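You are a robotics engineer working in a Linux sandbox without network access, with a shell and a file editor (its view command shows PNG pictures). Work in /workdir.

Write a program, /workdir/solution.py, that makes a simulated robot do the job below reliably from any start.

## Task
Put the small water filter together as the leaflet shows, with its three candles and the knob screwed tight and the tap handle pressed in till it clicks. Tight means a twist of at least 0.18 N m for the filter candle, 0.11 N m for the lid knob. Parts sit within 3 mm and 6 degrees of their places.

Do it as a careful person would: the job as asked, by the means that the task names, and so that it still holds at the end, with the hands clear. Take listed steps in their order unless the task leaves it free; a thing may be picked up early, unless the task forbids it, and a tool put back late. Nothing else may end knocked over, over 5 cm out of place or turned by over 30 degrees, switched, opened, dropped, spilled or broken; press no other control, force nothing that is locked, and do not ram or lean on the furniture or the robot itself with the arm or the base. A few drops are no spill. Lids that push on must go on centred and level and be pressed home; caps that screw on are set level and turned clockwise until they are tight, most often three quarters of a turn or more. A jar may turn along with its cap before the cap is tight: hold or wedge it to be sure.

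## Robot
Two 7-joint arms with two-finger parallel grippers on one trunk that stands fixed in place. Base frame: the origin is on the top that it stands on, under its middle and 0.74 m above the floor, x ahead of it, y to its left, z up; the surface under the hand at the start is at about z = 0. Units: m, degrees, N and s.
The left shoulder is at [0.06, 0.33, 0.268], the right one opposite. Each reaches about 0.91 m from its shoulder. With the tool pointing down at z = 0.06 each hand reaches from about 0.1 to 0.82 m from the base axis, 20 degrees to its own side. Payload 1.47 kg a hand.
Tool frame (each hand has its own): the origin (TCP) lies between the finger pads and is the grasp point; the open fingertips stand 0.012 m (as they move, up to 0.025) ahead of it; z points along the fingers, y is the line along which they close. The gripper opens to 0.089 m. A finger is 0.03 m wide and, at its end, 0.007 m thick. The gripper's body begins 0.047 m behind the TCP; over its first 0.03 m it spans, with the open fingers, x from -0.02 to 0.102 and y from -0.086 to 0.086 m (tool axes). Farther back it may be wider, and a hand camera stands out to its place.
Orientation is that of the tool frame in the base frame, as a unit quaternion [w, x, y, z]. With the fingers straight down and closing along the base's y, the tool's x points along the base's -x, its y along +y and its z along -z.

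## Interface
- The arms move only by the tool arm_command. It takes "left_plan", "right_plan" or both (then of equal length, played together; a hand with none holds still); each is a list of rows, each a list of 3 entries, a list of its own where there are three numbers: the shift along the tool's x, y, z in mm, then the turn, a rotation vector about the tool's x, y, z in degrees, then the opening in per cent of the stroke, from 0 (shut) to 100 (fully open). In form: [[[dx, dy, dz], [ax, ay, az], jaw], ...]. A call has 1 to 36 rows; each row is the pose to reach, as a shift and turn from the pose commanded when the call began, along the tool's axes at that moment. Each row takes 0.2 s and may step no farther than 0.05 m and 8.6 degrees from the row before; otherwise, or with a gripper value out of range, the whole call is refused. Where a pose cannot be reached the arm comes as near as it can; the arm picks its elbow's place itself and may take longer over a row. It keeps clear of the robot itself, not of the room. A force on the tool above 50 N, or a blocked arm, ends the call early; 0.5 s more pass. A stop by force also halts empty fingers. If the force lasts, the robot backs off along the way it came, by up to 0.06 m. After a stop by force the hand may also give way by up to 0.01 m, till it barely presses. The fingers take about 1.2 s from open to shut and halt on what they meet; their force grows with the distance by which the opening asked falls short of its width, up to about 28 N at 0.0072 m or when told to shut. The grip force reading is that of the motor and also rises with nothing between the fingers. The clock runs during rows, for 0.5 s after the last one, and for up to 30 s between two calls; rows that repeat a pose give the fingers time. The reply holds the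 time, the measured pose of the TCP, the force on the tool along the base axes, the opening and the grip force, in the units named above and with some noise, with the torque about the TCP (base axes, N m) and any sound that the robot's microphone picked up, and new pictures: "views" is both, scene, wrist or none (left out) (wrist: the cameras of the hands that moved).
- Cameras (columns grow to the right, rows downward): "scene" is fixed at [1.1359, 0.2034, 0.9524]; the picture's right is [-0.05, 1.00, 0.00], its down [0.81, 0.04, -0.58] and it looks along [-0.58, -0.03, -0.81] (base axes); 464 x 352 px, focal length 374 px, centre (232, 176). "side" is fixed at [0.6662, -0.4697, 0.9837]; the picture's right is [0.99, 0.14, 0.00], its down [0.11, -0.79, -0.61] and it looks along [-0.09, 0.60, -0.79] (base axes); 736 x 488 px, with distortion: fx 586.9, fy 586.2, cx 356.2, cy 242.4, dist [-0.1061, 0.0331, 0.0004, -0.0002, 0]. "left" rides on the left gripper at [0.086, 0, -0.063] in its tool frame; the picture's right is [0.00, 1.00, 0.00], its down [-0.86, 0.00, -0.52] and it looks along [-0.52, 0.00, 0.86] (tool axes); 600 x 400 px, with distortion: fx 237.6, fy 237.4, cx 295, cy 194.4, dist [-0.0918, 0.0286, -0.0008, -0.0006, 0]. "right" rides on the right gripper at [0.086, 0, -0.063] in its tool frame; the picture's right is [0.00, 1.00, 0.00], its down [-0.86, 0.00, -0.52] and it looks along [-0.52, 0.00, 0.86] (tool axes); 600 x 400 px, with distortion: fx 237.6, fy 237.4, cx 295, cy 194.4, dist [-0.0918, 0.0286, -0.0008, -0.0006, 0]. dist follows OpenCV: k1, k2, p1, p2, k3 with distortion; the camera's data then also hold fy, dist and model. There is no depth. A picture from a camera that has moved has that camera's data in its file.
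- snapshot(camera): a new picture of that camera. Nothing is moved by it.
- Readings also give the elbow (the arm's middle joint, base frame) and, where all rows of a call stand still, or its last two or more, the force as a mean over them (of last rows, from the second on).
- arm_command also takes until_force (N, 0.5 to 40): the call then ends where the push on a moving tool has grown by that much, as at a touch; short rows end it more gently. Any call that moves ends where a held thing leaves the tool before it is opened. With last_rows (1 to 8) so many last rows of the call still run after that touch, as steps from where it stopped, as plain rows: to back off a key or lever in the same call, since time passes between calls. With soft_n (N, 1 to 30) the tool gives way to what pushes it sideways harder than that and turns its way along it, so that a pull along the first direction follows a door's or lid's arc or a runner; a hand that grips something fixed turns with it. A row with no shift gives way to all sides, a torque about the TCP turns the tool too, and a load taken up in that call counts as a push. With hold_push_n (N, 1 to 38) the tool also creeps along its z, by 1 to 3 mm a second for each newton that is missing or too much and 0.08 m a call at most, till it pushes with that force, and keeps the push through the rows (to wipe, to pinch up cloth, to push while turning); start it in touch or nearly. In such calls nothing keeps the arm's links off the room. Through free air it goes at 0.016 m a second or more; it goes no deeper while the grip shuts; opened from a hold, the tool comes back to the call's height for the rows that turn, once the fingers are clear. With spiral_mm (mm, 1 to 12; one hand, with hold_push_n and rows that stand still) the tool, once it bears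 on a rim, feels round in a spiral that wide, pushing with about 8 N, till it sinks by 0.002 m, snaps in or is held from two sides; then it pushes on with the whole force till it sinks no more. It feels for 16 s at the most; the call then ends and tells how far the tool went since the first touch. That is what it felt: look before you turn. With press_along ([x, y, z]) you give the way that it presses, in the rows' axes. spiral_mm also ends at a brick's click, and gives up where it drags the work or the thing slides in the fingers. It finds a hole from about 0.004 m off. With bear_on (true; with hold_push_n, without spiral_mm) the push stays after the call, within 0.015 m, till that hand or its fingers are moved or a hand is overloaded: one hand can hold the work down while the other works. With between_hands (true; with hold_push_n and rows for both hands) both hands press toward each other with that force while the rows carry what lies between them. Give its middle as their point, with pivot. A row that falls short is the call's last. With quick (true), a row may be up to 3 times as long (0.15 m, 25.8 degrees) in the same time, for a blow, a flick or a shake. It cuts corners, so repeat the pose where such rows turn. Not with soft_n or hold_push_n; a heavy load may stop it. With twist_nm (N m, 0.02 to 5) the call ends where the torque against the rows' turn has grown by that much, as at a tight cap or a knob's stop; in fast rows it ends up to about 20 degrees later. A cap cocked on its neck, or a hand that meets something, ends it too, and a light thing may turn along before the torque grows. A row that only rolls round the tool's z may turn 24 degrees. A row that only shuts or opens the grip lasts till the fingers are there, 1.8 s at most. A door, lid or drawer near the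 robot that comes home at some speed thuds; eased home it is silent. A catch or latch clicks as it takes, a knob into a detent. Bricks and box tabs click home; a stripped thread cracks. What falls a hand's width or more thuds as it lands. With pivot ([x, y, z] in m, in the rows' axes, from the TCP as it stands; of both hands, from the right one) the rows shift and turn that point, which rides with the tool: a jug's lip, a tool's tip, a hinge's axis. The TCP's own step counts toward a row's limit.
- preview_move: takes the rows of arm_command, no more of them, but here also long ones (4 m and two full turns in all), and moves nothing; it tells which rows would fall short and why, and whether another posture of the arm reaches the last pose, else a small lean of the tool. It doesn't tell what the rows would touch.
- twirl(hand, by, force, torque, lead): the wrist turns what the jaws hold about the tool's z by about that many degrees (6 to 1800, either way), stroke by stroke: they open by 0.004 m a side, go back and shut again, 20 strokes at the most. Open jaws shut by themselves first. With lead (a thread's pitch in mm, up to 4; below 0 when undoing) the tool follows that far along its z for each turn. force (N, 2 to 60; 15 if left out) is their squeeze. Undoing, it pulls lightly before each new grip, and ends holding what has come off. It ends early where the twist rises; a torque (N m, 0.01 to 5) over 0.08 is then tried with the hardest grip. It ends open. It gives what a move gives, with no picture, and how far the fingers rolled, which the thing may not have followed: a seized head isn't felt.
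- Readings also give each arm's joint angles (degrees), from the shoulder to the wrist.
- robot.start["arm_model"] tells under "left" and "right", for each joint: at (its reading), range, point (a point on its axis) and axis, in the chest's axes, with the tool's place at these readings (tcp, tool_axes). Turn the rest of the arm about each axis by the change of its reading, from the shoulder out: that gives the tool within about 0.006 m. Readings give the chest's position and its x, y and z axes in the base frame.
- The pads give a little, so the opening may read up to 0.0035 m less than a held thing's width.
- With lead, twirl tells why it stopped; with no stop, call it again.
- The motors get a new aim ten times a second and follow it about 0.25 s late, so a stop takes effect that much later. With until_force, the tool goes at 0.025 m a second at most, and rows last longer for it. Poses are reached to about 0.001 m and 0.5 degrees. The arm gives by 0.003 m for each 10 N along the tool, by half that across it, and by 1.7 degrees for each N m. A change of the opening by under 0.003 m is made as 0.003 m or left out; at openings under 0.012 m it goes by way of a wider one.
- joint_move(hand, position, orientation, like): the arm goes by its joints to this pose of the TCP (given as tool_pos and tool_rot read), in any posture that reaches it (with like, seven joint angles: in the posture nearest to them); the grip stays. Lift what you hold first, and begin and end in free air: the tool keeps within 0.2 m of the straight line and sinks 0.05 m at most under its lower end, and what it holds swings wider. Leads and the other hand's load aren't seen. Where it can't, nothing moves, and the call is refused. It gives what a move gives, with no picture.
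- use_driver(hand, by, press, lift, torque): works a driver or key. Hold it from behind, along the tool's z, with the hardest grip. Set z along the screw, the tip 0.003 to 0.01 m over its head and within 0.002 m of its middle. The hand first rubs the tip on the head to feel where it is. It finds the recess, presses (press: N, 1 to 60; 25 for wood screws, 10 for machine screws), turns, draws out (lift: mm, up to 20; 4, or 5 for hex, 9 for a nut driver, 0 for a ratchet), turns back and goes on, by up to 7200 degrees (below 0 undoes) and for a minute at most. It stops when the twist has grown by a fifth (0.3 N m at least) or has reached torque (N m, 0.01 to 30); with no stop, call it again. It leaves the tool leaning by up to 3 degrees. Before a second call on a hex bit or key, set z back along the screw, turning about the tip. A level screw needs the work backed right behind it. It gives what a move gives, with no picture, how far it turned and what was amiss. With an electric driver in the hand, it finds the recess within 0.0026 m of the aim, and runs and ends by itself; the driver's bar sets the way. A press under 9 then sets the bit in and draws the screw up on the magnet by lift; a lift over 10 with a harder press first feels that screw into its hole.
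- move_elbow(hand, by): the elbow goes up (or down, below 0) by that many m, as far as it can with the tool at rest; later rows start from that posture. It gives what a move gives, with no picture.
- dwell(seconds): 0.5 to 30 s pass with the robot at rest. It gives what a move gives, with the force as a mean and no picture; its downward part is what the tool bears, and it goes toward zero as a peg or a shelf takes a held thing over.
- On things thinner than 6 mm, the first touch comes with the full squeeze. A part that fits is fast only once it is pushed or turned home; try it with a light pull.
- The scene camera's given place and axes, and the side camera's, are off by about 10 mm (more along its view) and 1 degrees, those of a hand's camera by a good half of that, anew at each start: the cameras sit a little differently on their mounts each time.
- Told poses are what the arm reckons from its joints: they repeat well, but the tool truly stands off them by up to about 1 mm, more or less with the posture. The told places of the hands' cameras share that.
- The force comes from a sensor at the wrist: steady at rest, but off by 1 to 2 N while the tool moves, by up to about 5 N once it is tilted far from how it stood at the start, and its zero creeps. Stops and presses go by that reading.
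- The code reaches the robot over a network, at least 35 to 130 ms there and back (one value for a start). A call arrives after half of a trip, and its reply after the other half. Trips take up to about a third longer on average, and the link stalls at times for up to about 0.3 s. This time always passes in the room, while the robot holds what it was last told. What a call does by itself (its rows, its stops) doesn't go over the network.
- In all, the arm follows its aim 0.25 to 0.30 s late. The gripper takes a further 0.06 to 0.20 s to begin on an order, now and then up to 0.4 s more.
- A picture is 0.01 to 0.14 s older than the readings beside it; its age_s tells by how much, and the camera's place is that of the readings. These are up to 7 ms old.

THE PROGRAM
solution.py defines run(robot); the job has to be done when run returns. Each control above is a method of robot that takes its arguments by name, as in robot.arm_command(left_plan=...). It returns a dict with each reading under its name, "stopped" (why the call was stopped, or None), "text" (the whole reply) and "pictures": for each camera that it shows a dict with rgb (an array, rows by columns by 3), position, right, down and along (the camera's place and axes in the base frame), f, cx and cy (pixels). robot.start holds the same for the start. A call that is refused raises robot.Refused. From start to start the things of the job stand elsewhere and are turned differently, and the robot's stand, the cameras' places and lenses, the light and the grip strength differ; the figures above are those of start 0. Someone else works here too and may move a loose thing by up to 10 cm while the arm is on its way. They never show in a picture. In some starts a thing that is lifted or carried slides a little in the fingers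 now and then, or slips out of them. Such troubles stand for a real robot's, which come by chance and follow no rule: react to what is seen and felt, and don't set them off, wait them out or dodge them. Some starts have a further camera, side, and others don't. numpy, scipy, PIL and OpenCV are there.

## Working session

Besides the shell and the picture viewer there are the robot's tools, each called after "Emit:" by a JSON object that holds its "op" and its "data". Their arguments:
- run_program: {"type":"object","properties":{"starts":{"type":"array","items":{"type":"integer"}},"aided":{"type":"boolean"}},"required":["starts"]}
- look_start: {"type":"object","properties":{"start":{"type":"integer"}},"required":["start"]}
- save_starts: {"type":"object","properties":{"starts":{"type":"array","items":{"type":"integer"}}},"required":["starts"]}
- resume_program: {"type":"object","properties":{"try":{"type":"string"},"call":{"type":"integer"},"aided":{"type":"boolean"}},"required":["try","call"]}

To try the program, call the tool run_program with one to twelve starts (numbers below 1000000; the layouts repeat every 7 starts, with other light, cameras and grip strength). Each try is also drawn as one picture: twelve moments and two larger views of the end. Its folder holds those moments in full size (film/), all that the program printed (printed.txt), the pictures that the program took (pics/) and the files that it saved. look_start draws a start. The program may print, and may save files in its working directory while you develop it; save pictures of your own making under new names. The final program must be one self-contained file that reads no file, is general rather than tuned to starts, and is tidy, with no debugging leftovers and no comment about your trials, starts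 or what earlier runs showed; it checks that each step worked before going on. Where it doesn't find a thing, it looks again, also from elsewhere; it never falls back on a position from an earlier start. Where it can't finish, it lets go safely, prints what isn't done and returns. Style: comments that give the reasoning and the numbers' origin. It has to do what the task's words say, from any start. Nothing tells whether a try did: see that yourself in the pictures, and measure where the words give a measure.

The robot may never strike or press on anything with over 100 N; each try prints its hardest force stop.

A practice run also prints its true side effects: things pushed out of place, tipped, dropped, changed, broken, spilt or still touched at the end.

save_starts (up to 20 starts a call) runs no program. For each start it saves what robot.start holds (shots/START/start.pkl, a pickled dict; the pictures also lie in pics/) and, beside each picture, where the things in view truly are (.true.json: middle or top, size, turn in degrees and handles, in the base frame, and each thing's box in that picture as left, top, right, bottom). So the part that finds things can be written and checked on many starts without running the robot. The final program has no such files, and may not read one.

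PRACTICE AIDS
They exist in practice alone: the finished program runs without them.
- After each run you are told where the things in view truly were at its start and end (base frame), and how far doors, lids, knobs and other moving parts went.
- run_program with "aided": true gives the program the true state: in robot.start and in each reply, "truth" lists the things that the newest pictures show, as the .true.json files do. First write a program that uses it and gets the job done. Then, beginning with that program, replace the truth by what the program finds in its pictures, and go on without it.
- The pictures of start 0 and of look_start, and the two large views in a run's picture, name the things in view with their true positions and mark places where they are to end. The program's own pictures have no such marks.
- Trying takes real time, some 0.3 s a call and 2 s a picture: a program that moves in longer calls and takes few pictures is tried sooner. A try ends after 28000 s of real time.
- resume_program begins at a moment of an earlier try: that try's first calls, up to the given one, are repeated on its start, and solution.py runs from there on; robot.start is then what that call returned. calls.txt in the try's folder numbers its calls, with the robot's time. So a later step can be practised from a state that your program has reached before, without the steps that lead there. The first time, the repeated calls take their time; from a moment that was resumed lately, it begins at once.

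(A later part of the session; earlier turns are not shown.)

```bash
cd /workdir && cat src/d_bench.py
```

```text
# ---------------------------------------------------------------------------------------------
# The left arm among the things on the table: getting about, looking, picking up, putting down
# ---------------------------------------------------------------------------------------------

# Hand places and yaws from which every spot of the table within reach is seen from several sides.
SURVEY = [(0.45, 0.30, 150), (0.58, 0.36, -150), (0.64, 0.40, -70), (0.66, 0.30, 20), (0.60, 0.05, -20),
          (0.55, 0.02, -110), (0.38, -0.10, -60), (0.33, 0.0, -170), (0.27, 0.02, 40), (0.40, 0.15, 100)]
SURVEY_Z = 0.33
WAITING, PARKED = point((0.45, 0.33), 0.35), point((0.30, -0.45), 0.35)     # the left hand and the right one
ROBOT_POSTS = [(0, 0, 0.06, 1.0), (0.06, 0.33, 0.08, 0.35), (0.06, -0.33, 0.08, 0.35)]  # x, y, radius, top
LOOSE = [CHAMBER, GASKET, PLATE, LID, STRAINER, CARTRIDGE, *[CANDLE] * 3, *[SEAL] * 3, KNOB, HANDLE]


def hand_points(opening):
    """Points on the underside of the fingers, their links, the gripper's body and the camera."""
    tip, half = fingertip(opening) / MM, opening / 2 / MM
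    rows = [(15, half, tip), (15, half + 7, tip), (15, half + 12.5, tip - 10), (7, half + 16, -18),
            (7, half + 33, -35), (7, half + 48, -50), (20, 50, -47), (20, 0, -47)]
    points = [(x * a, y * b, z) for x, y, z in rows for a in (-1, 0, 1) for b in (-1, 1)]
    points += [(x, y, z) for x, z in ((30, -47), (72, -55), (110, -60), (-56, -80)) for y in (-25, 0, 25)]
    return np.array(points) * MM


def lowest(rot, opening):
    """The least height of the TCP over the table. The margin grows with the distance from the fingertips."""
    points = hand_points(opening)
    return (1.2 * MM + 0.03 * np.linalg.norm(points - fingertip(opening) * UP, axis=1) - points @ rot[2]).max()


class Grasp:
    """cost: in metres of room given up for it. then: the tool's axes for setting the part down more upright."""

    def __init__(self, arm, lying, pos, rot, grip, cost, then=None):
        self.arm, self.lying, self.pos, self.rot, self.grip, self.cost, self.then = arm, lying, pos, rot, grip, cost, then
        self.load = (lying.middle - pos + lying.shape.points @ lying.axes.T) @ rot


def righting_grasps(part, left, right):
    """Near the table the hand can lean only so far. So it takes a fallen part leaning over its top
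    end, and sets it down leaning the other way. The other grasps only serve to move the part.

    A hand that lies almost level needs much room; the right arm finds that beyond the table's edge."""
    if isinstance(part, Part):
        part = Lying(part.kind, part.pose[:3] + SHAPES[part.kind].middle * UP, part.pose[YAW] - 90, 0)
    for lying in part.readings():
        shape, tilt = lying.shape, lying.tilt
        holds = [(hold, grip, (0, 180)) for hold, grip in shape.holds]
        if lying.kind.radius < 0.02 and tilt > 0:       # a small part can be moved end to end too
            span = shape.points @ lying.axes.T @ point(unit(lying.heading), 0)
            holds.append((lying.axes.T @ point(unit(lying.heading) * (span.max() + span.min()) / 2, 0),
                          Grip(0, np.ptp(span) / MM - 2, np.ptp(span) / MM + 10), (90, 270)))
        for rank, (hold, grip, sides) in enumerate(holds):
            for side, lean in itertools.product(sides, (-30, -15, 0, 15, 30, 38, 45, 52, 59, 66)):
                rot = tool_axes(lying.heading + side, lean if side == 180 else -lean)
                pos = lying.middle + lying.axes @ hold - (fingertip(grip.width) - 0.012) * rot[:, 2]
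                lift = max(0.0, lowest(rot, grip.width) - pos[2])
                pos[2] += lift
                if lift * abs(rot[2]).max() > 0.0145 or lying.kind is CHAMBER and tilt - lean > 55:
                    continue    # off the pads, or the inner finger would not come in by the chamber's open end
                cost = 0.002 * rank + 0.1 * lift
                yield Grasp(left, lying, pos, rot, grip, cost + 0.012 + 1e-4 * abs(lean))
                # From its head a part is only tipped onto its side, and may drop farther.
                full = tilt - shape.rests[-2] if tilt > 150 else tilt
                for pitch in (full, 0.8 * full if tilt > 150 else full - shape.slant) if tilt and side % 180 == 0 else ():
                    back = turn(lying.axes[:, 1], -pitch)
                    drop = lowest(back @ rot, grip.width) - shape.height(back @ lying.axes) - (back @ (pos - lying.middle))[2]
                    if drop < (0.003 if shape.slant < 8 and tilt < 150 else 0.012) and abs(pitch - lean) < 70 and pitch > 0:
                        extra = 0.3 * max(drop, 0) + 1e-4 * (full - pitch) + 5e-7 * (lean ** 2 + (pitch - lean) ** 2)
                        for arm in (left, right) if max(lean, pitch - lean) > 62 else (left,):
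                            yield Grasp(arm, lying, pos, rot, grip, cost + extra, back @ rot)


class Bench:
    def __init__(self, robot):
        self.sounds = []
        readings = dict(robot.start, sounds=self.sounds)
        self.left, self.right = Arm(robot, "left", readings), Arm(robot, "right", readings)
        self.arm = self.left    # the one at work
        self.robot, self.eye = robot, Eye(robot.start["pictures"]["left"], self.arm)
        self.tank = self.leaflet = None
        self.loose, self.built, self.blocked, self.rounds = [], [], [], 0
        self.tabletop = np.zeros(GRID.shape[:2], bool)
        # The part in the fingers and its grip; its foot, its axes and its outermost points in the tool frame.
        self.held = self.grip = self.held_foot = self.held_axes = self.load = None

    # --- Getting about ---

    def gaps(self, points, ignore=()):
        """The distance from each point to the nearest known thing. Things count as posts from the table up."""
        posts = ROBOT_POSTS + [post for part in self.loose + self.built if part not in ignore for post in part.posts]
        if self.tank and self.tank not in ignore:
            posts += [(*self.tap, 0.02, 0.082), (*(0.3 * self.tank.xy + 0.7 * self.tap), 0.012, 0.05)]
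        posts = np.array(posts)
        gaps = np.maximum(np.linalg.norm(points[:, None, :2] - posts[:, :2], axis=-1) - posts[:, 2],
                          points[:, None, 2] - posts[:, 3]).min(1)
        if self.leaflet:
            (foot, lean), (width, depth, height) = self.leaflet, LEAFLET
            along, back = (points[:, :2] - foot) @ unit(lean - 90), (points[:, :2] - foot) @ unit(lean)
            above = (points[:, 2] * depth - back * height) / math.hypot(depth, height)
            gaps = np.minimum(gaps, np.max([abs(along) - width / 2, back - depth, above], axis=0))
        return gaps

    def clearance(self, pos, rot, opening, ignore=()):
        return self.gaps(pos + hand_points(opening) @ rot.T, ignore).min()

    def margin(self, arm, pos, rot, opening, ignore=()):
        """The room round a hand that may lean far, and so bring the wrist and the forearm low."""
        posture = arm.posture(pos, rot)
        roll, pitch, twist = posture.roll, posture.angles[5], posture.angles[4]
        if not posture.possible or abs(roll) > 157 or not 15 < pitch < 125 or abs(twist) > 78:
            return -1.0
        if abs(wrap(bearing(rot[:, 1]) + 90 - arm.outward(pos))) > 150:
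            return -1.0
        links = np.minimum(self.gaps(posture.links), posture.links[:, 2]) - LINK_RADII
        return min(self.clearance(pos, rot, opening, ignore), posture.spare - 0.012, links.min())

    @property
    def tap(self):
        return self.tank.xy + TAP_OUT * MM * unit(self.tank.pose[YAW])

    def within_reach(self, pos, rot):
        """The same place, drawn in toward the shoulder as far as the arm's length asks."""
        pos = np.array(pos, float)
        while self.arm.posture(pos, rot).spare < 0.015:
            pos[:2] -= 0.005 * unit(self.arm.outward(pos))
        return pos

    def overhead(self, pos, rot):
        """The place above pos where the hand and its load clear everything."""
        hang = 0.025 if self.held is None else max(0.025, -(self.load @ rot[2]).min())
        height = max([LEAFLET[2]] + [part.top for part in self.built]) + hang + 0.025
        return self.within_reach(point(pos, max(pos[2], height)), rot)

    def rise(self):
        """Straight up past the neighbours first, since higher up the arm may draw in or give up its lean."""
        arm = self.arm
        start, rot = arm.pos, arm.goal[1]
        top = self.overhead(start, erect(rot))
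        if (norm(top[:2] - start[:2]) > 0.01 or leans(rot)) and start[2] < 0.12:
            arm.move(self.within_reach(start + 0.11 * UP, rot))
        if top[2] - arm.pos[2] > 0.005 or leans(rot):
            arm.move(top, erect(rot))

    def go(self, pos, rot, jaw=None):
        """A far lean is taken on only on the way down: so the posture stays the one foreseen."""
        arm = self.arm
        swing = abs(arm.posture(pos, rot).angles - arm.read("joint angles"))[4:].max()
        near = norm(pos[:2] - arm.pos[:2]) < 0.1 and swing < 45 and not (leans(rot) or leans(arm.rot) or self.held)
        if not (near and all(self.clearance(arm.pos + t * (pos - arm.pos), r, arm.opening) > 0.006
                             for t, r in ((0, arm.rot), (0.33, arm.rot), (0.67, rot), (1, rot)))):
            self.rise()
            arm.travel(self.overhead(pos, erect(rot)), erect(rot), pos)
            if leans(rot) and pos[2] < 0.14:
                arm.move(self.within_reach(point(pos, 0.15), rot), rot, jaw)
        if norm(pos - arm.pos) > 3 * MM or jaw not in (None, arm.jaw):
            arm.move(pos, rot, jaw)

    # --- Looking ---

    def picture(self):
        self.arm.call("dwell", seconds=0.5)     # the picture is older than the readings: be at rest
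        return dict(self.robot.snapshot(camera="left")["pictures"]["left"], tool=(self.arm.pos, self.arm.rot))

    def view(self):
        return View(self.picture(), self.eye)

    def lookout(self, target, radius, rot, opening, aside=0.0):
        """The TCP's place from which a round thing is seen almost from above, whole and clear of the fingers.

        The picture ends 12 degrees behind straight down, so the camera stands just inside the thing's edge."""
        aside += 0.015 * wrap(self.rounds - 1, 3)       # after trouble, look from a little elsewhere
        camera = target + point(rot[:2, 0] * max(0.012, radius - 0.017), 0.14 + 0.7 * radius) + aside * rot[:, 1]
        pos = self.within_reach(camera - rot @ (CAMERA_AT[0], 0, -CAMERA_AT[1]), rot)
        while pos[2] < SURVEY_Z and self.clearance(pos, rot, opening) < 0.012:
            pos = self.within_reach(pos + 0.01 * UP, rot)
        return pos

    def look(self, target, radius, rot, jaw=None, aside=0.0):
        self.go(self.lookout(target, radius, rot, max(jaw or 0, self.arm.opening), aside), rot, jaw)
        return self.view()

    def look_twice(self, target, radius):
        """From two opposite sides, which gives heights and tilts and cancels the camera's own errors."""
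        outward = self.arm.outward(target) + 35 * wrap(self.rounds - 1, 3)
        sides = sorted((-90, 90), key=lambda side: abs(side - self.arm.read("joint angles")[6]))
        return [self.look(target, radius, tool_axes(outward + side)) for side in sides]

    def survey_pictures(self):
        """Each round after the first looks from somewhat different places."""
        pictures, shift = [], 0.025 * (self.rounds > 0) * unit(137 * self.rounds)
        for x, y, yaw in SURVEY:
            rot = tool_axes(yaw + 400 * shift[0])
            self.go(self.overhead(point(shift + (x, y), SURVEY_Z), rot), rot)
            pictures.append(self.picture())
        self.rounds += 1
        return pictures

    def calibrate(self, views, seals, reaches):
        """The camera's mounting is the one under which the seals stay put from view to view."""
        poses, shares = fit(views, [(SEAL.outline, pose) for pose in seals], (X, Y), reaches, self.eye)
        if np.median(shares) < 0.7:
            self.eye.mount = np.zeros(6)
            raise Trouble("the seals don't agree from view to view")
        return poses

    def get_bearings(self):
        """Calibrate the camera and find everything."""
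        pictures = self.survey_pictures()
        self.eye.learn_table(pictures)
        views = [View(picture, self.eye) for picture in pictures]
        sightings = []
        for view in views:
            score, peaks = Survey([view]).score(SEAL.marks), []
            for _ in range(3):
                peaks.append(peak(score))
                score[cells_within(peaks[-1][1], 0.025)] = 0
            sightings.append(peaks)
        seals = [[*xy, 0, 0, 0, 0] for value, xy in max(sightings, key=lambda peaks: sum(v for v, _ in peaks))]
        seals = self.calibrate(views, seals, (14, 9, 5, 2.5, 2))

        self.tank, self.built, self.loose = None, [], []
        missing = self.find_things(Survey(views))
        if missing:
            raise Trouble("not in sight: " + ", ".join(kind.name for kind in missing))

        # Near views, with the seals all over the picture, bring the error down to about 0.2 mm.
        middle = point(np.median(seals[:, :2], axis=0), 0.03)
        for side, radius, aside in ((150, 0.07, 0), (90, 0, 0.07), (30, 0.08, -0.07), (-30, 0, 0), (-90, 0.08, 0.07),
                                    (-150, 0.03, -0.07)):
            rot = tool_axes(self.arm.outward(middle) + side)
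            views.append(self.look(middle + 0.7 * (0.08 - radius) * UP, radius, rot, aside=aside))
        self.calibrate(views, seals, (3, 2))

    def find_filter(self, survey):
        """Find the tank, or follow it if it has been moved with all that is on it."""
        if self.tank is None:
            self.tank = identify(survey, TANK, [])
            if self.tank is None:
                raise Trouble("the tank is not in sight")
            self.tank.pose[YAW], self.built = tap_direction(survey, self.tank.xy), [self.tank]
            return
        top = self.top
        found = identify(survey, top.kind, [], top.pose[Z], cells_within(top.xy, 0.15))
        if found and norm(found.xy - top.xy) > 0.006:
            LOG("filter moved", (found.xy - top.xy) * 1000)
            old, turned = top.xy, wrap(tap_direction(survey, found.xy) - self.tank.pose[YAW])
            for part in self.built:
                part.pose[:2] = found.xy + turn(UP, turned)[:2, :2] @ (part.xy - old)
                part.pose[YAW] += turned

    @property
    def top(self):
        """The uppermost wide part of the filter."""
        return [part for part in self.built if part.kind.radius > 0.06 and part.kind is not GASKET][-1]

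    def on_filter(self, part):
        return norm(part.xy - self.tank.xy) < TANK.radius

    def vacant(self, kind):
        """Where a stray part may be. Only coloured ones would show on the wide grey parts."""
        posts = ROBOT_POSTS + self.tank.posts + [(*(self.tank.xy + t * (self.tap - self.tank.xy)), 0.018, 0) for t in (0.7, 0.85, 1)]
< truncated lines 264-325 >
...alled else (0,)):
                rot = tool_axes(yaw, lean)
                xy = part.xy + walled * (kind.radius - grip.width / 2) * unit(yaw + side)
                tip = max(part.pose[Z] + grip.tip, 1.2 * MM + 0.015 * math.sin(math.radians(abs(lean))))
                pos = point(xy, tip) - fingertip(grip.width) * rot[:, 2]
                posture = self.arm.posture(pos, rot)
                if posture.possible and abs(posture.roll) < 150:
                    room = self.clearance(pos, rot, grip.opening, self.beneath(part)) - 0.008 * self.tried(pos, rot)
                    lookout = self.lookout(point(part.xy, part.top), kind.radius, rot, grip.opening)
                    options.append((min(room, 0.015) + 3 * min(room - 0.003, 0) + 0.2 * min(posture.spare, 0.06) - 0.011 * rank
                                    - 0.006 * (lean != 0) - 0.02 * lookout[2] - 1e-5 * abs(posture.roll), room, pos, rot, grip))
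        return max(options, key=lambda option: option[0])[1:]

    def beneath(self, part):
        """The part, and what it lies on or in."""
        return [other for other in self.loose + self.built if other is part
                or other.kind.radius > 0.06 and norm(other.xy - part.xy) < other.kind.radius]

    def forget(self, part, why):
        """The part is not as it was thought to be; the next look round will search for it anew."""
        if not self.on_filter(part):
            self.loose.remove(part)
        raise Trouble(why)

    def close_on(self, part, pos, grip, play):
        """The last stretch, by feel, and the grip."""
        arm, name = self.arm, part.kind.name
        arm.settle()
        if arm.move(pos, until_force=4):
            if norm(arm.pos - pos) > 3 * MM:
                self.blocked.append((pos, arm.rot))
                self.forget(part, f"the fingers met something beside the {name}")
            arm.move(arm.pos + MM * UP)
        # A seal is held with half the force, which keeps it nearly round.
        arm.grip(grip.width - 3.7 * MM if part.kind is SEAL else 0.0)
        if not arm.holds(grip.width, play):
            self.forget(part, f"the fingers did not close on the {name} as they should")
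        self.loose.remove(part)
        self.held, self.grip = part, grip

    def pick(self, part):
        arm, kind = self.arm, part.kind
        _, _, rot, grip = self.plan_grasp(part)
        view = self.look(point(part.xy, part.top), kind.radius, rot, grip.opening)
        if not self.on_filter(part):
            pose, share = measure([view], kind.outline, part.pose, (X, Y, YAW), 6 * MM, kind.period)
            LOG("pick", kind.name, share, (pose - part.pose)[:2] * 1000, pose)
            if share < 0.55:
                self.forget(part, f"the {kind.name} is no longer where it was seen")
            part.pose = pose
        _, pos, rot, grip = self.plan_grasp(part)
        if pos is None:
            raise Trouble(f"the {kind.name} is out of reach")
        above = point(pos, part.top + 0.035)
        self.go(self.within_reach(point(pos, max(above[2], arm.pos[2])), rot), rot, grip.opening)
        arm.move(above)
        self.close_on(part, pos, grip, 2.5 * MM)
        self.held_foot, self.held_axes = arm.rot.T @ (part.pose[:3] - arm.pos), arm.rot.T @ pose_axes(part.pose)
        # The fingers have centred what they hold between them.
        self.held_foot[1] = round(self.held_foot[1] / kind.radius) * (kind.radius - grip.width / 2)
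        self.load = self.held_foot + (SHAPES[kind].points + SHAPES[kind].middle * UP) @ self.held_axes.T
        SNAP("held")
        self.rise()

    # --- Putting down ---

    def carrying(self, foot, yaw):
        """The tool pose that stands the held part upright with its foot there, turned to that yaw."""
        rot = turn(UP, yaw) @ self.held_axes.T
        return foot - rot @ self.held_foot, rot

    def yaw_for(self, tool_yaw):
        """The held part's yaw when the tool has that yaw."""
        return tool_yaw - bearing(self.held_axes[1, :2]) - 90

    def hover(self, foot, yaw, height):
        """Carry the held part to that height above a place. Returns the TCP's place with the part down there."""
        pos, rot = self.carrying(foot, yaw)
        self.go(pos + height * UP, rot)
        self.arm.settle()
        SNAP("over")
        return pos

    def feel_in(self, pos, short):
        """Go down by feel. Where the part stops more than `short` too high, try again a little aside."""
        arm = self.arm
        for n in range(13):
            aim = pos + point((n > 0) * (1.2 if n < 7 else 2.4) * MM * unit(60 * n + 30 * (n > 6)), 0)
            if n:
                arm.move(point(aim, arm.pos[2] + 0.003))
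            touched = arm.move(aim - 0.005 * UP, until_force=4)
            LOG("touch", touched, (arm.pos - pos) * 1000)
            if not touched:
                raise Trouble(f"the {self.held.kind.name} met no seat")
            if arm.pos[2] - pos[2] > 2.5 * MM:
                arm.sink(5)
                LOG("pushed", (arm.pos - pos) * 1000, arm.force, arm.moment)
                arm.ease()
            if arm.pos[2] - pos[2] < short:
                return
        raise Trouble(f"the {self.held.kind.name} does not go into its seat")

    def lower(self, foot, yaw, depth):
        """Bring the held part down into a seat that is `depth` deep.

        A part that has slid in the fingers seems to stop short, by up to some 7 mm. Whether that is all is seen afterwards."""
        self.feel_in(self.hover(foot, yaw, depth + 0.014), max(depth - 2.5 * MM, 7.5 * MM))

    def let_go(self, opening=None):
        """Open, and note where the part was left."""
        arm, kind = self.arm, self.held.kind
        part = Part(kind, [*(arm.pos + arm.rot @ self.held_foot), bearing((arm.rot @ self.held_axes)[:, 0]), 0, 0])
        self.held = None
        arm.grip(opening or self.grip.opening)
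        return part

    def free_spots(self, kind):
        """The roomiest places on the table that are easy to reach, and their room."""
        room = ndimage.distance_transform_edt(self.tabletop) * CELL - 0.02
        for x, y, radius, top in [post for part in self.loose + self.built for post in part.posts] + [(*self.tap, 0.02, 0.08)]:
            room = np.minimum(room, np.linalg.norm(GRID - (x, y), axis=-1) - radius - 0.15 * top)
        reach = np.linalg.norm(GRID - self.left.shoulder, axis=-1)
        room = np.minimum(room, 0.12) - 0.05 * abs(reach - 0.5)
        room[(reach < 0.33) | (reach > 0.66) | (GRID[..., 0] < 0.25) | (GRID[..., 1] < -0.15)] = 0
        spots = []
        for _ in range(16):
            spots.append(peak(room))
            room[cells_within(spots[-1][1], 0.05)] = 0
        return [(room, xy) for room, xy in spots if room > max(kind.radius, 0.025)]

    def landings(self, arm, spots, load, rot, grip):
        """Tool poses that put a load on the table with the tool leaning as in rot, and their margins."""
        z = max(-(load @ rot[2]).min(), lowest(rot, grip.width))
        for (room, xy), yaw in itertools.product(spots, range(0, 360, 15)):
            spin = turn(UP, yaw)
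            pos = point(xy - (spin @ rot)[:2] @ load.mean(0), z)
            margin = self.margin(arm, pos, spin @ rot, grip.opening)
            if margin > 0.003:
                yield room, pos, spin, margin

    def set_down(self, rot, sequels=()):
        """Put the held part on the table.

        sequels: grasps, each with its TCP's place counted from the present one. One of them is to have room afterwards."""
        arm, options = self.arm, []
        for room, pos, spin, margin in self.landings(arm, self.free_spots(self.held.kind), self.load, rot, self.grip):
            after = max((self.margin(grasp.arm, pos + spin @ shift, spin @ grasp.rot, grasp.grip.opening) for grasp, shift in sequels),
                        default=1.0)
            strain = abs(arm.posture(pos, spin @ rot).angles[4:] - (0, 60, 0)).sum()
            options.append((min(margin, 0.025) + np.clip(after, -0.05, 0.03) + 0.15 * room - 3e-5 * strain, pos, spin @ rot))
        if not options:
            raise Trouble("there is no room on the table")
        _, pos, rot = max(options, key=lambda option: option[0])
        LOG("set down", pos * 1000, arm.posture(pos, rot).angles)
        self.go(pos + 0.04 * UP, rot)
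        arm.settle()
        SNAP("down")
        arm.move(pos - 0.005 * UP, until_force=3)
        LOG("put", (arm.pos - pos) * 1000, arm.read("joint angles"))
        part = Lying(self.held.kind, arm.pos + arm.rot @ self.load.mean(0), 0, 0)
        self.let_go()
        self.loose.append(part)
        self.rise()
        return part

    def free_hand(self):
        """Leave the hand empty and high up. A part still held is set down on the table."""
        arm = self.arm
        arm.call("dwell", seconds=0.5)
        arm.goal = (arm.pos, tool_axes(arm.yaw) if abs(arm.rot[2, 2]) > 0.995 else arm.rot)
        if self.held is not None and arm.holds(self.grip.width, 4 * MM):
            self.rise()
            self.set_down(arm.goal[1])
        elif self.held is None and arm.read("grasp_force") > 1.5:
            arm.grip(min(STROKE, arm.opening + 0.01))
        self.held = None
        self.rise()

    # --- Standing up what has fallen ---

    def inspect(self, part):
        """Look at a stray part aslant from all round. If it stands upright, it is an ordinary part again."""
        kind, middle = part.kind, point(part.xy, part.top)
        radius = max(0.055, kind.height, kind.radius + 0.03)
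        views = [self.look(middle, radius, tool_axes(self.arm.outward(part.xy) + side), aside=0.085) for side in (-135, -45, 45, 135)]
        views = [view for view in views if view.shows(view.project(part.middle + part.shape.points @ part.axes.T)).mean() > 0.8]
        like, found = find_lie(views, kind, part.xy) if len(views) > 1 else (0, None)
        if like < 0.35:
            self.forget(part, f"the {kind.name} is not where it seemed to be")
        if kind is KNOB and abs(found.tilt - 90) > 70:      # its silhouettes are alike either way up, but its hole shows
            hole, ring = (np.mean([view.sample("light", view.project(point(found.xy, found.top) + circle(radius, 0, None).points))
                                   for view in views]) for radius in (1.5, 11))
            LOG("hole", float(hole / ring))
            found = Lying(kind, found.middle, 0, 180 * (hole < 0.7 * ring))
        rest = min(found.shape.rests, key=lambda rest: abs(rest - found.tilt))
        if abs(found.tilt - rest) < 7 and kind.radius < 0.06:     # a small part's tilt is known better than it is seen
            axes = turn([0, 1, 0], rest)
            found = Lying(kind, point(found.xy, max(found.shape.height(axes), found.middle[2] - 0.004)), found.heading, rest)
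        if found.tilt < (4 if kind.radius > 0.06 else 15):
            level = min(LEVELS, key=lambda level: abs(level - found.middle[2] + found.shape.middle))
            found = Part(kind, [*found.xy, level, found.heading + 90, 0, 0])
        self.loose[self.loose.index(part)] = found
        return found

    def plan_righting(self, part):
        """The best grasp that has room, and the grasps that would right the part if they had room."""
        spots, beneath = self.free_spots(part.kind), self.beneath(part)
        grasps = [grasp for grasp in righting_grasps(part, self.left, self.right) if grasp.then is None
                  or any(margin > 0.012 for *_, margin in self.landings(grasp.arm, spots, grasp.load, grasp.then, grasp.grip))]

        def worth(grasp):
            margin = self.margin(grasp.arm, grasp.pos, grasp.rot, grasp.grip.opening, beneath) - 0.008 * self.tried(grasp.pos, grasp.rot)
            return 2 * min(margin, 0.01) + 3 * min(margin - 0.002, 0) - grasp.cost - 0.006 * (grasp.arm is self.right)

        best = max(grasps, key=worth, default=None)
        if best is None or worth(best) < -0.12:
            self.forget(part, f"the {part.kind.name} lies where it cannot be taken")
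        return best, sorted((grasp for grasp in grasps if grasp.then is not None), key=lambda grasp: grasp.cost)[:8]

    def shift(self, part, grasp, sequels):
        """Take the part with that grasp and set it down in the open."""
        arm, pos, rot, grip = self.arm, grasp.pos, grasp.rot, grasp.grip
        LOG("righting", arm.side, pos * 1000, "lean", round(math.degrees(math.acos(min(1, -rot[2, 2])))), grasp.then is not None and round(math.degrees(math.acos(min(1, -grasp.then[2, 2])))), arm.posture(pos, rot).angles, round(self.margin(arm, pos, rot, grip.opening, self.beneath(part)) * 1000), round(grip.width * 1000))
        above = pos - 0.045 * rot[:, 2] if part.kind is CHAMBER else point(pos, max(pos[2], part.top) + 0.035)
        while self.clearance(above, rot, grip.opening, [part]) < 0.008:
            above = above + 0.01 * UP
        self.go(above, rot, grip.opening)
        self.close_on(part, pos, grip, 5 * MM)
        LOG("took", arm.opening * 1000, arm.read("joint angles"))
        self.held_foot, self.held_axes = arm.rot.T @ (grasp.lying.foot - arm.pos), arm.rot.T @ grasp.lying.axes
        self.load = grasp.load + (pos - arm.pos) @ rot
        self.rise()
        if grasp.then is None:
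            return self.set_down(rot, [(other, other.pos - pos) for other in sequels])
        return self.set_down(grasp.then)

    @contextlib.contextmanager
    def working_with(self, arm):
        """The right arm works only while the left one waits on its own side."""
        if arm is self.left:
            yield
            return
        self.go(self.overhead(WAITING, tool_axes(0)), tool_axes(0))
        self.arm = arm
        try:
            try:
                yield
            finally:
                self.free_hand()
                self.park()
        finally:
            self.arm = self.left

    def park(self):
        self.right.travel(PARKED, tool_axes(-30))

    def make_ready(self, part):
        """Stand a part up if it has fallen, and move it into the open if it is hemmed in or far out."""
        for _ in range(6):
            if isinstance(part, Lying):
                part = self.inspect(part)
            if isinstance(part, Part) and (self.on_filter(part) or self.plan_grasp(part)[0] > 0):
                return part
            grasp, sequels = self.plan_righting(part)
            with self.working_with(grasp.arm):
                part = self.shift(part, grasp, sequels)
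        self.forget(part, f"the {part.kind.name} does not stand up")

    def fetch(self, kind):
        """Pick up such a part: an upright one if there is one, the nearest to the tank first."""
        parts = [part for part in self.loose if part.kind is kind]
        if not parts:
            raise Trouble(f"no {kind.name} is in sight")
        part = min(parts, key=lambda part: (isinstance(part, Lying), norm(part.xy - self.tank.xy)))
        self.pick(self.make_ready(part))
```

```bash
cd /workdir && sed -n 258,332p src/d_bench.py
```

```text
    def on_filter(self, part):
        return norm(part.xy - self.tank.xy) < TANK.radius

    def vacant(self, kind):
        """Where a stray part may be. Only coloured ones would show on the wide grey parts."""
        posts = ROBOT_POSTS + self.tank.posts + [(*(self.tank.xy + t * (self.tap - self.tank.xy)), 0.018, 0) for t in (0.7, 0.85, 1)]
        for other in self.loose:
            if other.kind.radius < 0.06 or other.kind is not GASKET and kind not in (SEAL, HANDLE, GASKET, CHAMBER):
                posts += other.posts
        return self.tabletop & ~np.any([cells_within((x, y), radius) for x, y, radius, _ in posts], axis=0)

    def find_things(self, survey):
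        """Find the leaflet, the filter and the loose parts; return the kinds of those not in sight.

        At first all stand upright. Later on, only those that are still in their places surely do."""
        if self.leaflet is None:
            value, *leaflet = find_leaflet(survey)
            self.leaflet = leaflet if value > 0.8 else None
        first, before = self.tank is None, self.loose
        self.find_filter(survey)
        self.loose = [part for part in before if self.on_filter(part)]
        kinds, strays, missing = list(LOOSE), [], []
        for part in self.built[1:] + self.loose:
            kinds.remove(part.kind)
        for kind in kinds:
            others = self.built + [part for part in self.loose if {kind, part.kind} != {GASKET, STRAINER}]
            places = [part for part in before if part.kind is kind and isinstance(part, Part)]
            allowed = first or np.any([cells_within(part.xy, 0.006) for part in places], axis=0)
            part = identify(survey, kind, others, 0.0, allowed)
            if kind is GASKET:      # it is handed over lying on the strainer's rim
                part = identify(survey, kind, others, STRAINER.height, allowed) or part
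            if part and (first or any(norm(part.xy - old.xy) < 0.006 for old in places)):
                self.loose.append(part)
            else:
                strays.append(kind)
        self.tabletop |= ndimage.binary_closing(survey.share("table", 0, 0.01, 0) > 0.7, iterations=6)
        self.tabletop |= cells_within(self.tank.xy, 0.13)
        for part in self.loose:
            self.tabletop |= cells_within(part.xy, part.kind.radius + 0.02)
        for kind in strays:
            part = find_stray(survey, kind, self.vacant(kind))
            if part is None and (self.top.kind, kind) in ((PLATE, SEAL), (LID, KNOB)):      # it may lie beside its stud
                part = identify(survey, kind, [other for other in self.built if other.kind is kind],
                                self.top.pose[Z] + LEVELS[1], cells_within(self.top.xy, TANK.radius))
            if part is None:
                missing.append(kind)
            else:
                self.loose.append(part)
        LOG("found", [(p.kind.name, np.round(p.xy * 1000).tolist(), round(getattr(p, "tilt", -1))) for p in self.loose], [k.name for k in missing])
        return missing

    def look_round(self):
        self.find_things(Survey([View(picture, self.eye) for picture in self.survey_pictures()]))

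    # --- Picking up ---

    def tried(self, pos, rot):
        """How often a grasp like this one has been blocked."""
        return sum(norm(pos - other) < 0.02 and (rot * axes).sum() > 2.9 for other, axes in self.blocked)

    def plan_grasp(self, part):
        """The room round the best grasp, its tool pose and its grip.

        Leaning the hand keeps the elbow high far out, and keeps the gripper's body off a tall neighbour."""
        kind, options = part.kind, [(-1.0, -1.0, None, None, None)]
        walled = kind in (GASKET, CHAMBER)
        for rank, grip in enumerate(kind.grips):
            for yaw, lean, side in itertools.product(part.pose[YAW] + np.array(grip.yaws), (0, 12, -12), (-90, 90) if walled else (0,)):
                rot = tool_axes(yaw, lean)
                xy = part.xy + walled * (kind.radius - grip.width / 2) * unit(yaw + side)
                tip = max(part.pose[Z] + grip.tip, 1.2 * MM + 0.015 * math.sin(math.radians(abs(lean))))
                pos = point(xy, tip) - fingertip(grip.width) * rot[:, 2]
                posture = self.arm.posture(pos, rot)
                if posture.possible and abs(posture.roll) < 150:
                    room = self.clearance(pos, rot, grip.opening, self.beneath(part)) - 0.008 * self.tried(pos, rot)
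```

```bash
cd /workdir && cat src/e_job.py
```

```text
# ---------------------------------------------------------------------------------------------
# The job, in the leaflet's order. Each part is placed, then fastened or checked.
# ---------------------------------------------------------------------------------------------

# The height of each part's foot in the finished filter.
SEAT = {HANDLE: 0.046, CARTRIDGE: 0.024, PLATE: 0.127, SEAL: 0.139, CANDLE: 0.147, GASKET: 0.139,
        CHAMBER: 0.148, STRAINER: 0.243, LID: 0.259, KNOB: 0.290}
STUD_TOP = 0.157
PITCH = 1.75 * MM       # of both threads
TRIES = 8               # at each step


class Thread:
    """start: the foot's height where the thread takes. tip, width: where the fingers turn the part.
    torque: what it is tightened to."""

    def __init__(self, start, tip, width, torque):
        self.start, self.tip, self.width, self.torque = start * MM, tip * MM, width * MM, torque


THREADS = {CANDLE: Thread(152, 74, 24.2, 0.30), KNOB: Thread(294.5, 6.5, 33.5, 0.24)}


class Job(Bench):
    def __init__(self, robot):
        super().__init__(robot)
        self.placed = None      # the part that is on the filter but not yet fastened or checked
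        self.turned = 0.0       # how far it has been screwed on

    def parts(self, kind):
        return [part for part in self.built if part.kind is kind]

    def install(self, opening=None, z=None):
        self.placed = self.let_go(opening)
        self.placed.pose[Z] = z or SEAT[self.placed.kind]
        self.built.append(self.placed)

    def take_off(self, part, why):
        """The part lies badly on the filter: it counts as loose again, to be picked up from there."""
        self.built.remove(part)
        self.loose.append(part)
        self.placed = None
        raise Trouble(f"the {part.kind.name} {why}")

    def check(self, name, views, outline, pose, free, slack=4 * MM, period=None, least=0.5):
        found, share = measure(views, outline, pose, free, slack, period)
        LOG("check", name, round(share, 2), (found - pose)[:3] * 1000, found[3:])
        if share < least:
            raise Trouble(f"the {name} is not seen where it should be")
        return found

    def check_seated(self, part):
        """Measure a wide round part from two sides: it must lie level, at its height, over the one below."""
        kind, below = part.kind, [other for other in self.built[:-1] if other.kind.radius > 0.06][-1]
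        views = self.look_twice(point(part.xy, part.top), kind.radius)
        part.pose = self.check(kind.name, views, kind.outline, part.pose, (X, Y, Z, YAW, TILT_X, TILT_Y), least=0.4)
        LOG("seated", (part.xy - below.xy) * 1000, (part.pose[Z] - SEAT[kind]) * 1000)
        if part.pose[Z] - SEAT[kind] > 2.5 * MM or norm(part.pose[TILT_X:]) > 2:
            self.take_off(part, "is not down in its seat")
        part.pose[[Z, TILT_X, TILT_Y]] = SEAT[kind], 0, 0

    def start(self):
        self.right.to_height(max(0.38, self.right.pos[2]))
        self.park()
        self.arm.to_height(max(0.35, self.arm.pos[2]))
        self.get_bearings()

    # --- The tap handle ---

    def measure_tank(self):
        tank = self.tank
        views = [self.look(point(tank.xy, tank.top), TANK.radius, tool_axes(tank.pose[YAW] + side)) for side in (-60, 60)]
        outline = TANK.outline + [HANDLE_IN_TAP if self.parts(HANDLE) else TAP]
        tank.pose = self.check("tank", views, outline, tank.pose, (X, Y, YAW), 6 * MM)

    def place_handle(self):
        self.measure_tank()
        along = self.tank.pose[YAW]
        view = self.look(point(self.tap, 0.062), 0.012, tool_axes(along))
        bore = self.check("tap", [view], [TAP], self.tank.pose, (X, Y))[:2] + self.tap - self.tank.xy
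        self.fetch(HANDLE)
        self.sounds.clear()
        # It slides in freely until a millimetre short of home.
        yaw = min(along + np.array([90, 270]), key=lambda yaw: abs(wrap(yaw - self.yaw_for(self.arm.outward(bore)))))
        self.lower(point(bore, SEAT[HANDLE] + MM), yaw, 0.015)
        self.install(self.grip.width + 0.007)
        self.arm.to_height(0.2)

    def click_handle(self, handle):
        """The tank tips over at about 12 N on the tap, so the left hand holds its far rim down."""
        arm, helper, along = self.left, self.right, self.tank.pose[YAW]
        rim = self.tank.xy - 0.0705 * unit(along)
        yaw = min(along + np.array([120, 180, 240]), key=lambda yaw: abs(wrap(yaw - arm.outward(rim))))
        self.go(point(rim, self.tank.top + fingertip(0) + 0.012), tool_axes(yaw), 0.0)
        if not arm.to_height(self.tank.top + fingertip(0) - 0.006, until_force=4):
            raise Trouble("the tank's rim was not felt")
        beside = point(handle.xy + 0.1 * unit(along), 0.3)
        try:
            helper.travel(beside, tool_axes(along))
            helper.move(point(handle.xy, handle.top + 0.1), jaw=0.0)
            helper.to_height(handle.top + fingertip(0) + 0.02)
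            helper.settle()
            if not helper.to_height(handle.top + fingertip(0) - 0.006, until_force=4):
                raise Trouble("the tap handle was not felt")
            arm.bear(14)    # only now, because a stop at a touch slackens both arms
            arm.bear(18)
            for force in (8, 14, 20, 25, 30, 34, 38, 41, 43):
                helper.bear(force)
                LOG("press", helper.pos * 1000, helper.force, arm.read("tool_pos"), arm.force, self.sounds)
                if any(word in sound for sound in self.sounds for word in ("snap", "click")):
                    break
            else:
                raise Trouble("the tap handle did not click")
        finally:
            helper.ease()
            helper.move(point(helper.pos, 0.2))
            helper.move(beside)
            self.park()
            arm.ease()
            arm.to_height(0.2)

    # --- The cartridge and the plate ---

    def place_cartridge(self):
        self.measure_tank()
        self.fetch(CARTRIDGE)
        self.lower(point(self.tank.xy, SEAT[CARTRIDGE]), self.yaw_for(self.tank.pose[YAW]), 0.011)
        self.install(0.03)
        self.arm.to_height(0.2)

    def check_cartridge(self, part):
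        """Its socket is 3.5 mm too wide, so it does not centre itself. Only its stem shows well."""
        views = self.look_twice(point(part.xy, self.tank.top), TANK.radius)
        self.tank.pose = self.check("tank", views, TANK.outline, self.tank.pose, (X, Y))
        part.pose = self.check("cartridge", views, [STEM], part.pose, (X, Y, Z), least=0.4)
        LOG("seated", (part.xy - self.tank.xy) * 1000, (part.pose[Z] - SEAT[CARTRIDGE]) * 1000)
        if part.pose[Z] - SEAT[CARTRIDGE] > 3 * MM or norm(part.xy - self.tank.xy) > 2.3 * MM:
            self.take_off(part, "is not in the middle of its socket")
        part.pose[Z] = SEAT[CARTRIDGE]

    def place_plate(self):
        self.measure_tank()
        self.fetch(PLATE)
        # One stud lies opposite the tap. Each candle will drag the plate about a degree clockwise.
        wanted = self.yaw_for(self.tank.pose[YAW])
        self.lower(point(self.tank.xy, SEAT[PLATE]), wanted + wrap(self.tank.pose[YAW] + 182 - wanted, 120), 0.008)
        self.install()

    # --- The seals ---

    def find_stud(self, index):
        """Measure the plate again, and one of its studs from straight above. Returns its place and the tool's yaw."""
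        plate, = self.parts(PLATE)
        direction = plate.pose[YAW] + 120 * index
        xy = plate.xy + STUD_OUT * MM * unit(direction)
        yaw = self.arm.outward(xy) + np.clip(wrap(direction - self.arm.outward(xy)), -150, 150)
        view = self.look(point(xy, STUD_TOP), 0.035, tool_axes(yaw))
        plate.pose = self.check("plate", [view], [PLATE.outline[0], PLATE.outline[1 + index]], plate.pose, (X, Y, YAW))
        xy = plate.xy + STUD_OUT * MM * unit(plate.pose[YAW] + 120 * index)
        return self.check("stud", [view], [STUD], [*xy, STUD_TOP, 0, 0, 0], (X, Y), 0)[:2], yaw

    def place_seal(self):
        arm = self.arm
        xy, yaw = self.find_stud(len(self.parts(SEAL)))
        self.fetch(SEAL)
        pos = self.hover(point(xy, STUD_TOP), self.yaw_for(yaw), 0.012)
        arm.move(pos - 0.004 * UP, until_force=4)
        LOG("seal", (arm.pos - pos) * 1000)
        self.install(z=STUD_TOP)
        self.placed.pose[:2] = xy

    def push_seal(self, seal):
        """The fingertips straddle the stud and push the seal down it."""
        arm, gap = self.arm, 0.016
        home = SEAT[SEAL] + SEAL.height + fingertip(gap)
        self.go(point(seal.xy, STUD_TOP + 0.045), tool_axes(arm.yaw))
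        arm.grip(gap)
        arm.settle()
        arm.to_height(home - 0.005, until_force=6)
        LOG("seal touched", (arm.pos - point(seal.xy, home)) * 1000)
        for _ in range(14):
            before = arm.pos[2]
            arm.bear(min(36, arm.force[2] + 9))
            LOG("seal pushed", (arm.pos - point(seal.xy, home)) * 1000, arm.force)
            if arm.force[2] > 18 and arm.pos[2] < home + 1.5 * MM and before - arm.pos[2] < 1.5 * MM:
                break
        arm.ease()
        short = arm.pos[2] - home
        arm.grip(gap + 0.006)
        arm.to_height(0.22)
        seal.pose[Z] = SEAT[SEAL] + max(0.0, short)
        view = self.look(point(seal.xy, STUD_TOP), 0.035, tool_axes(arm.yaw))
        red = view.sample("red", view.project(point(seal.xy, seal.top) + circle(11, 0, None).points)).mean()
        LOG("seal seen", float(red), short * 1000)
        if red < 0.6:
            self.built.remove(seal)
            self.placed = None
            raise Trouble("the seal is not on its stud")
        if short > 2 * MM:
            self.take_off(seal, "did not go down its stud")

    # --- The candles and the knob ---

    def start_thread(self, xy, depth):
        """Set the held part `depth` deep on its stud and give it a sixth of a turn, so that it stays there.

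        It may have slid in the fingers by as much as that depth, and the thread takes hold at once.
        So its foot is first felt on the stud's top, 6 mm off centre and away from its neighbours."""
        arm, thread, tool_yaw = self.arm, THREADS[self.held.kind], self.arm.outward(xy) + 30
        yaw, aside = self.yaw_for(tool_yaw), 0.006 * unit(tool_yaw + 90)
        aside *= math.copysign(1, aside @ (xy - self.tank.xy))
        pos = self.hover(point(xy + aside, thread.start + depth), yaw, 0.013)
        if not arm.move(pos - 0.004 * UP, until_force=3):
            raise Trouble("the stud was not felt")
        slid = max(0.0, arm.pos[2] - pos[2]) * arm.rot[2]
        LOG("gauged", (arm.pos - pos) * 1000)
        self.held_foot, self.load = self.held_foot - slid, self.load - slid
        arm.move(arm.pos + 0.005 * UP)
        pos, rot = self.carrying(point(xy, thread.start), yaw)
        arm.move(pos + (depth + 0.005) * UP, rot)
        arm.settle()
        self.feel_in(pos, depth / 2)
        try:
            arm.bear(6)
            arm.roll(60, 6, arm.pos + arm.rot @ self.held_foot)
            LOG("started", arm.pos * 1000, arm.force, arm.moment)
            arm.ease()
        finally:
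            self.install(self.grip.width + 0.008, thread.start)
            self.turned = 60

    def place_candle(self):
        xy, _ = self.find_stud(len(self.parts(CANDLE)))
        self.fetch(CANDLE)
        self.start_thread(xy, 0.005)

    def place_knob(self):
        self.fetch(KNOB)
        self.start_thread(self.parts(LID)[0].xy, 0.009)

    def screw(self, part):
        """Turn it home stroke by stroke. The hand presses down meanwhile, and so holds what lies
        below by friction: 25 N hold well over 0.5 N m."""
        arm, kind, thread = self.arm, part.kind, THREADS[part.kind]
        wide, outward = thread.width + 0.013, arm.outward(part.xy)
        view = self.look(point(part.xy, part.top), kind.radius, tool_axes(outward + 130))
        part.pose = self.check(kind.name, [view], kind.outline[-1:], part.pose, (X, Y, YAW), period=kind.period)
        while self.turned < 1600:
            # The fingers come down on the flats of the candle's hexagon.
            yaw = outward + 130 + wrap(part.pose[YAW] + 30 - outward - 130, 60)
            pos = point(part.xy, thread.start - PITCH * self.turned / 360 + thread.tip + fingertip(thread.width))
            if arm.pos[2] > pos[2] + 0.01:
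                self.go(pos + 0.03 * UP, tool_axes(yaw), wide)
            else:
                arm.roll(wrap(arm.yaw - outward) - (yaw - outward), 22)
            if arm.move(pos, tool_axes(yaw), until_force=4):
                raise Trouble(f"the fingers met the {kind.name}'s top")
            arm.grip(0.0)
            LOG("regrip", self.turned, arm.opening, arm.pos * 1000, arm.force, arm.moment)
            try:
                tight = self.stroke(thread)
            finally:
                self.turned += (yaw - arm.yaw + 10) % 360 - 10
                part.pose[YAW] = arm.yaw - 30
                arm.ease()
                arm.grip(wide)
            if tight:
                LOG("tight", self.turned)
                part.pose[Z] = SEAT[kind]
                return self.check_screwed(part)
        raise Trouble(f"the {kind.name} does not get tight")

    def stroke(self, thread):
        """Both threads seat after three turns. Fast rows would run into the seat and kick the plate round."""
        arm = self.arm
        if not arm.holds(thread.width):
            raise Trouble("the fingers did not close on the part to be turned")
        slack = arm.moment[2]
        arm.bear(14)
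        if self.turned < 960:
            seated = arm.roll(min(240, 1020 - self.turned), 16, twist_nm=0.12)
        else:
            arm.bear(17)
            seated = arm.roll(90, 2.5, twist_nm=0.08) or arm.roll(90, 2.5, twist_nm=0.08)
        LOG("stroke", seated, arm.pos * 1000, arm.force, arm.moment)
        if not seated:
            return False
        for force in (15, 24, 26):
            arm.bear(force)
        for _ in range(min(20, int(arm.roll_left / 2))):
            arm.roll(2, 2)
            LOG("tighten", arm.yaw, arm.force, arm.moment)
            if arm.moment[2] - slack > thread.torque:
                return True
        return False

    def check_screwed(self, part):
        """A cocked thread gets tight too, but with the part standing high: feel its top."""
        arm, top = self.arm, part.top + fingertip(0)
        arm.move(point(part.xy, top + 0.012))
        arm.grip(0.0)
        arm.to_height(top - 0.004, until_force=4)
        LOG("top", (arm.pos[2] - top) * 1000)
        high = arm.pos[2] - top
        arm.to_height(top + 0.03)
        if abs(high) > 2.5 * MM:
            raise Trouble(f"the {part.kind.name} is tight but not at its height")

    def square_plate(self):
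        """Measure how far the candles have dragged the plate round, and turn it back by one of them."""
        arm, (plate,), (handle,), candles = self.arm, self.parts(PLATE), self.parts(HANDLE), self.parts(CANDLE)
        view = self.look(point(handle.xy, handle.top), HANDLE.radius, tool_axes(self.tank.pose[YAW]))
        handle.pose = self.check("tap handle", [view], HANDLE.outline, handle.pose, (X, Y, YAW), 6 * MM)
        for tolerance in (2, 2.5, 3, 4):
            views = self.look_twice(point(plate.xy, candles[0].top), 0.05)
            for candle in candles:
                candle.pose = self.check("candle", views, CANDLE.outline[-1:], candle.pose, (X, Y, YAW), 6 * MM, 60)
            plate.pose[:2] = np.mean([candle.xy for candle in candles], axis=0)
            play = self.tank.xy - plate.xy      # beyond 1.3 mm the tank has gone along with the plate
            self.tank.pose[:2] = plate.xy + play * 1.3 * MM / max(norm(play), 1.3 * MM)
            self.tank.pose[YAW] = bearing(handle.xy - self.tank.xy)
            off = np.mean([wrap(bearing(candle.xy - plate.xy) - self.tank.pose[YAW] - 180, 120) for candle in candles])
            plate.pose[YAW] += wrap(self.tank.pose[YAW] + 180 + off - plate.pose[YAW], 120)
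            LOG("plate off", off, play * 1000)
            if abs(off) < tolerance:
                return
            candle, thread = candles[0], THREADS[CANDLE]
            yaw = arm.outward(candle.xy) + wrap(candle.pose[YAW] + 30 - arm.outward(candle.xy), 60)
            pos = point(candle.xy, SEAT[CANDLE] + thread.tip + fingertip(thread.width))
            self.go(pos + 0.03 * UP, tool_axes(yaw), thread.width + 0.013)
            arm.settle()
            arm.move(pos, until_force=4)
            arm.grip(0.0)
            arm.roll(off, 1, point(plate.xy, pos[2]))
            arm.grip(thread.width + 0.013)
        raise Trouble("the plate does not turn back to its place")

    # --- The gasket, the chamber, the strainer and the lid ---

    def place_gasket(self):
        """The fingers go down between two candles until the gripper's body is just over their tops."""
        arm, (plate,) = self.arm, self.parts(PLATE)
        views = self.look_twice(point(plate.xy, STUD_TOP + 0.02), PLATE.radius)
        plate.pose = self.check("plate", views, PLATE.outline[:1], plate.pose, (X, Y))
        self.fetch(GASKET)
        side = 90 * np.sign(self.held_foot[1])
        yaw = min((plate.pose[YAW] + 60 + 120 * k - side for k in range(3)),
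                  key=lambda yaw: abs(wrap(yaw - arm.outward(plate.xy))))
        pos = self.hover(point(plate.xy, STUD_TOP), self.yaw_for(yaw), 0.015)
        arm.move(pos - 0.01 * UP, until_force=3)
        LOG("gasket", (arm.pos - pos) * 1000)
        self.install(0.018)

    def check_gasket(self, gasket):
        plate, = self.parts(PLATE)
        views = self.look_twice(point(plate.xy, STUD_TOP + 0.02), PLATE.radius)
        plate.pose = self.check("plate", views, PLATE.outline[:1], plate.pose, (X, Y))
        # Should it have caught on the plate's rim, the chamber will push it down, and is measured in its turn.
        black = np.max([view.sample("black", view.project(point(plate.xy, 0) + circle(63, z, None).points))
                        for view in views for z in (148, 157, 165)], axis=0)
        LOG("gasket seen", float(black.mean()))
        if black.mean() < 0.6:
            raise Trouble("the gasket is not seen round the candles")

    def place_on(self, kind, below, depth):
        self.fetch(kind)
        self.lower(point(self.parts(below)[0].xy, SEAT[kind]), self.yaw_for(self.tank.pose[YAW] + 60), depth)
        self.install()

    def true_up(self):
        """Each joint has a millimetre of play, and turning the knob takes it all up to one side.

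        The jaws close on the knob over the tank's axis, which draws the lid back there."""
        arm, (lid,), thread = self.arm, self.parts(LID), THREADS[KNOB]
        pos = point(self.tank.xy, SEAT[KNOB] + thread.tip + fingertip(thread.width))
        for tolerance in (1.2, 1.5, 2, 2.5):
            views = self.look_twice(point(lid.xy, lid.top), LID.radius)
            lid.pose = self.check("lid", views, LID.outline, lid.pose, (X, Y))
            off = lid.xy - self.tank.xy
            LOG("lid off", off * 1000)
            if norm(off) < tolerance * MM:
                return
            yaw = arm.outward(pos) + wrap(bearing(off) + 90 - arm.outward(pos), 180)
            self.go(pos + 0.022 * UP, tool_axes(yaw), thread.width + 0.018)
            arm.settle()
            if arm.move(pos, until_force=4):
                raise Trouble("the fingers met the knob's top")
            arm.settle()
            arm.grip(0.0)
            arm.grip(thread.width + 0.018)
        raise Trouble("the lid does not come over the tank's axis")

    # --- The whole ---

    def steps(self):
        def fitting(place, finish):
            def step():
                if self.placed is None:
                    place()
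                finish(self.placed)
                self.placed = None
            return step

        return [("the first look round", self.start),
                ("the tap handle", fitting(self.place_handle, self.click_handle)),
                ("the cartridge", fitting(self.place_cartridge, self.check_cartridge)),
                ("the candle plate", fitting(self.place_plate, self.check_seated)),
                *[(f"seal {k}", fitting(self.place_seal, self.push_seal)) for k in (1, 2, 3)],
                *[(f"candle {k}", fitting(self.place_candle, self.screw)) for k in (1, 2, 3)],
                ("the plate's turn", self.square_plate),
                ("the gasket", fitting(self.place_gasket, self.check_gasket)),
                ("the chamber", fitting(lambda: self.place_on(CHAMBER, PLATE, 0.009), self.check_seated)),
                ("the strainer", fitting(lambda: self.place_on(STRAINER, CHAMBER, 0.02), self.check_seated)),
                ("the lid", fitting(lambda: self.place_on(LID, STRAINER, 0.009), self.check_seated)),
                ("the knob", fitting(self.place_knob, self.screw)),
                ("the truing of the stack", self.true_up)]

    def attempt(self, name, step):
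        """Whether the step got done. Before it is repeated, the hand is emptied and everything is found anew."""
        for number in range(TRIES):
            try:
                if number:
                    SNAP("trouble")
                    self.free_hand()
                    if self.tank is not None:
                        self.look_round()
                step()
                return True
            except (Trouble, self.robot.Refused) as trouble:
                print(f"{name}: {trouble}")
        return False

    def put_down_here(self):
        """The last resort for a part that finds no place: straight down until it is borne."""
        if self.held is not None:
            self.arm.move(point(self.arm.pos, lowest(self.arm.rot, self.grip.opening)), self.arm.rot, until_force=3)
            self.let_go()
        self.rise()

    def clear_hands(self):
        for way in (self.free_hand, self.put_down_here):
            try:
                return way()
            except (Trouble, self.robot.Refused) as trouble:
                print(f"clearing the hands: {trouble}")


def run(robot):
    job = Job(robot)
    steps = job.steps()
    for number, (name, step) in enumerate(steps):
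        if not job.attempt(name, step):
            print("Not done:", ", ".join(name for name, _ in steps[number:]))
            break
    else:
        print("The filter is put together.")
    job.clear_hands()
    SNAP("end")
```

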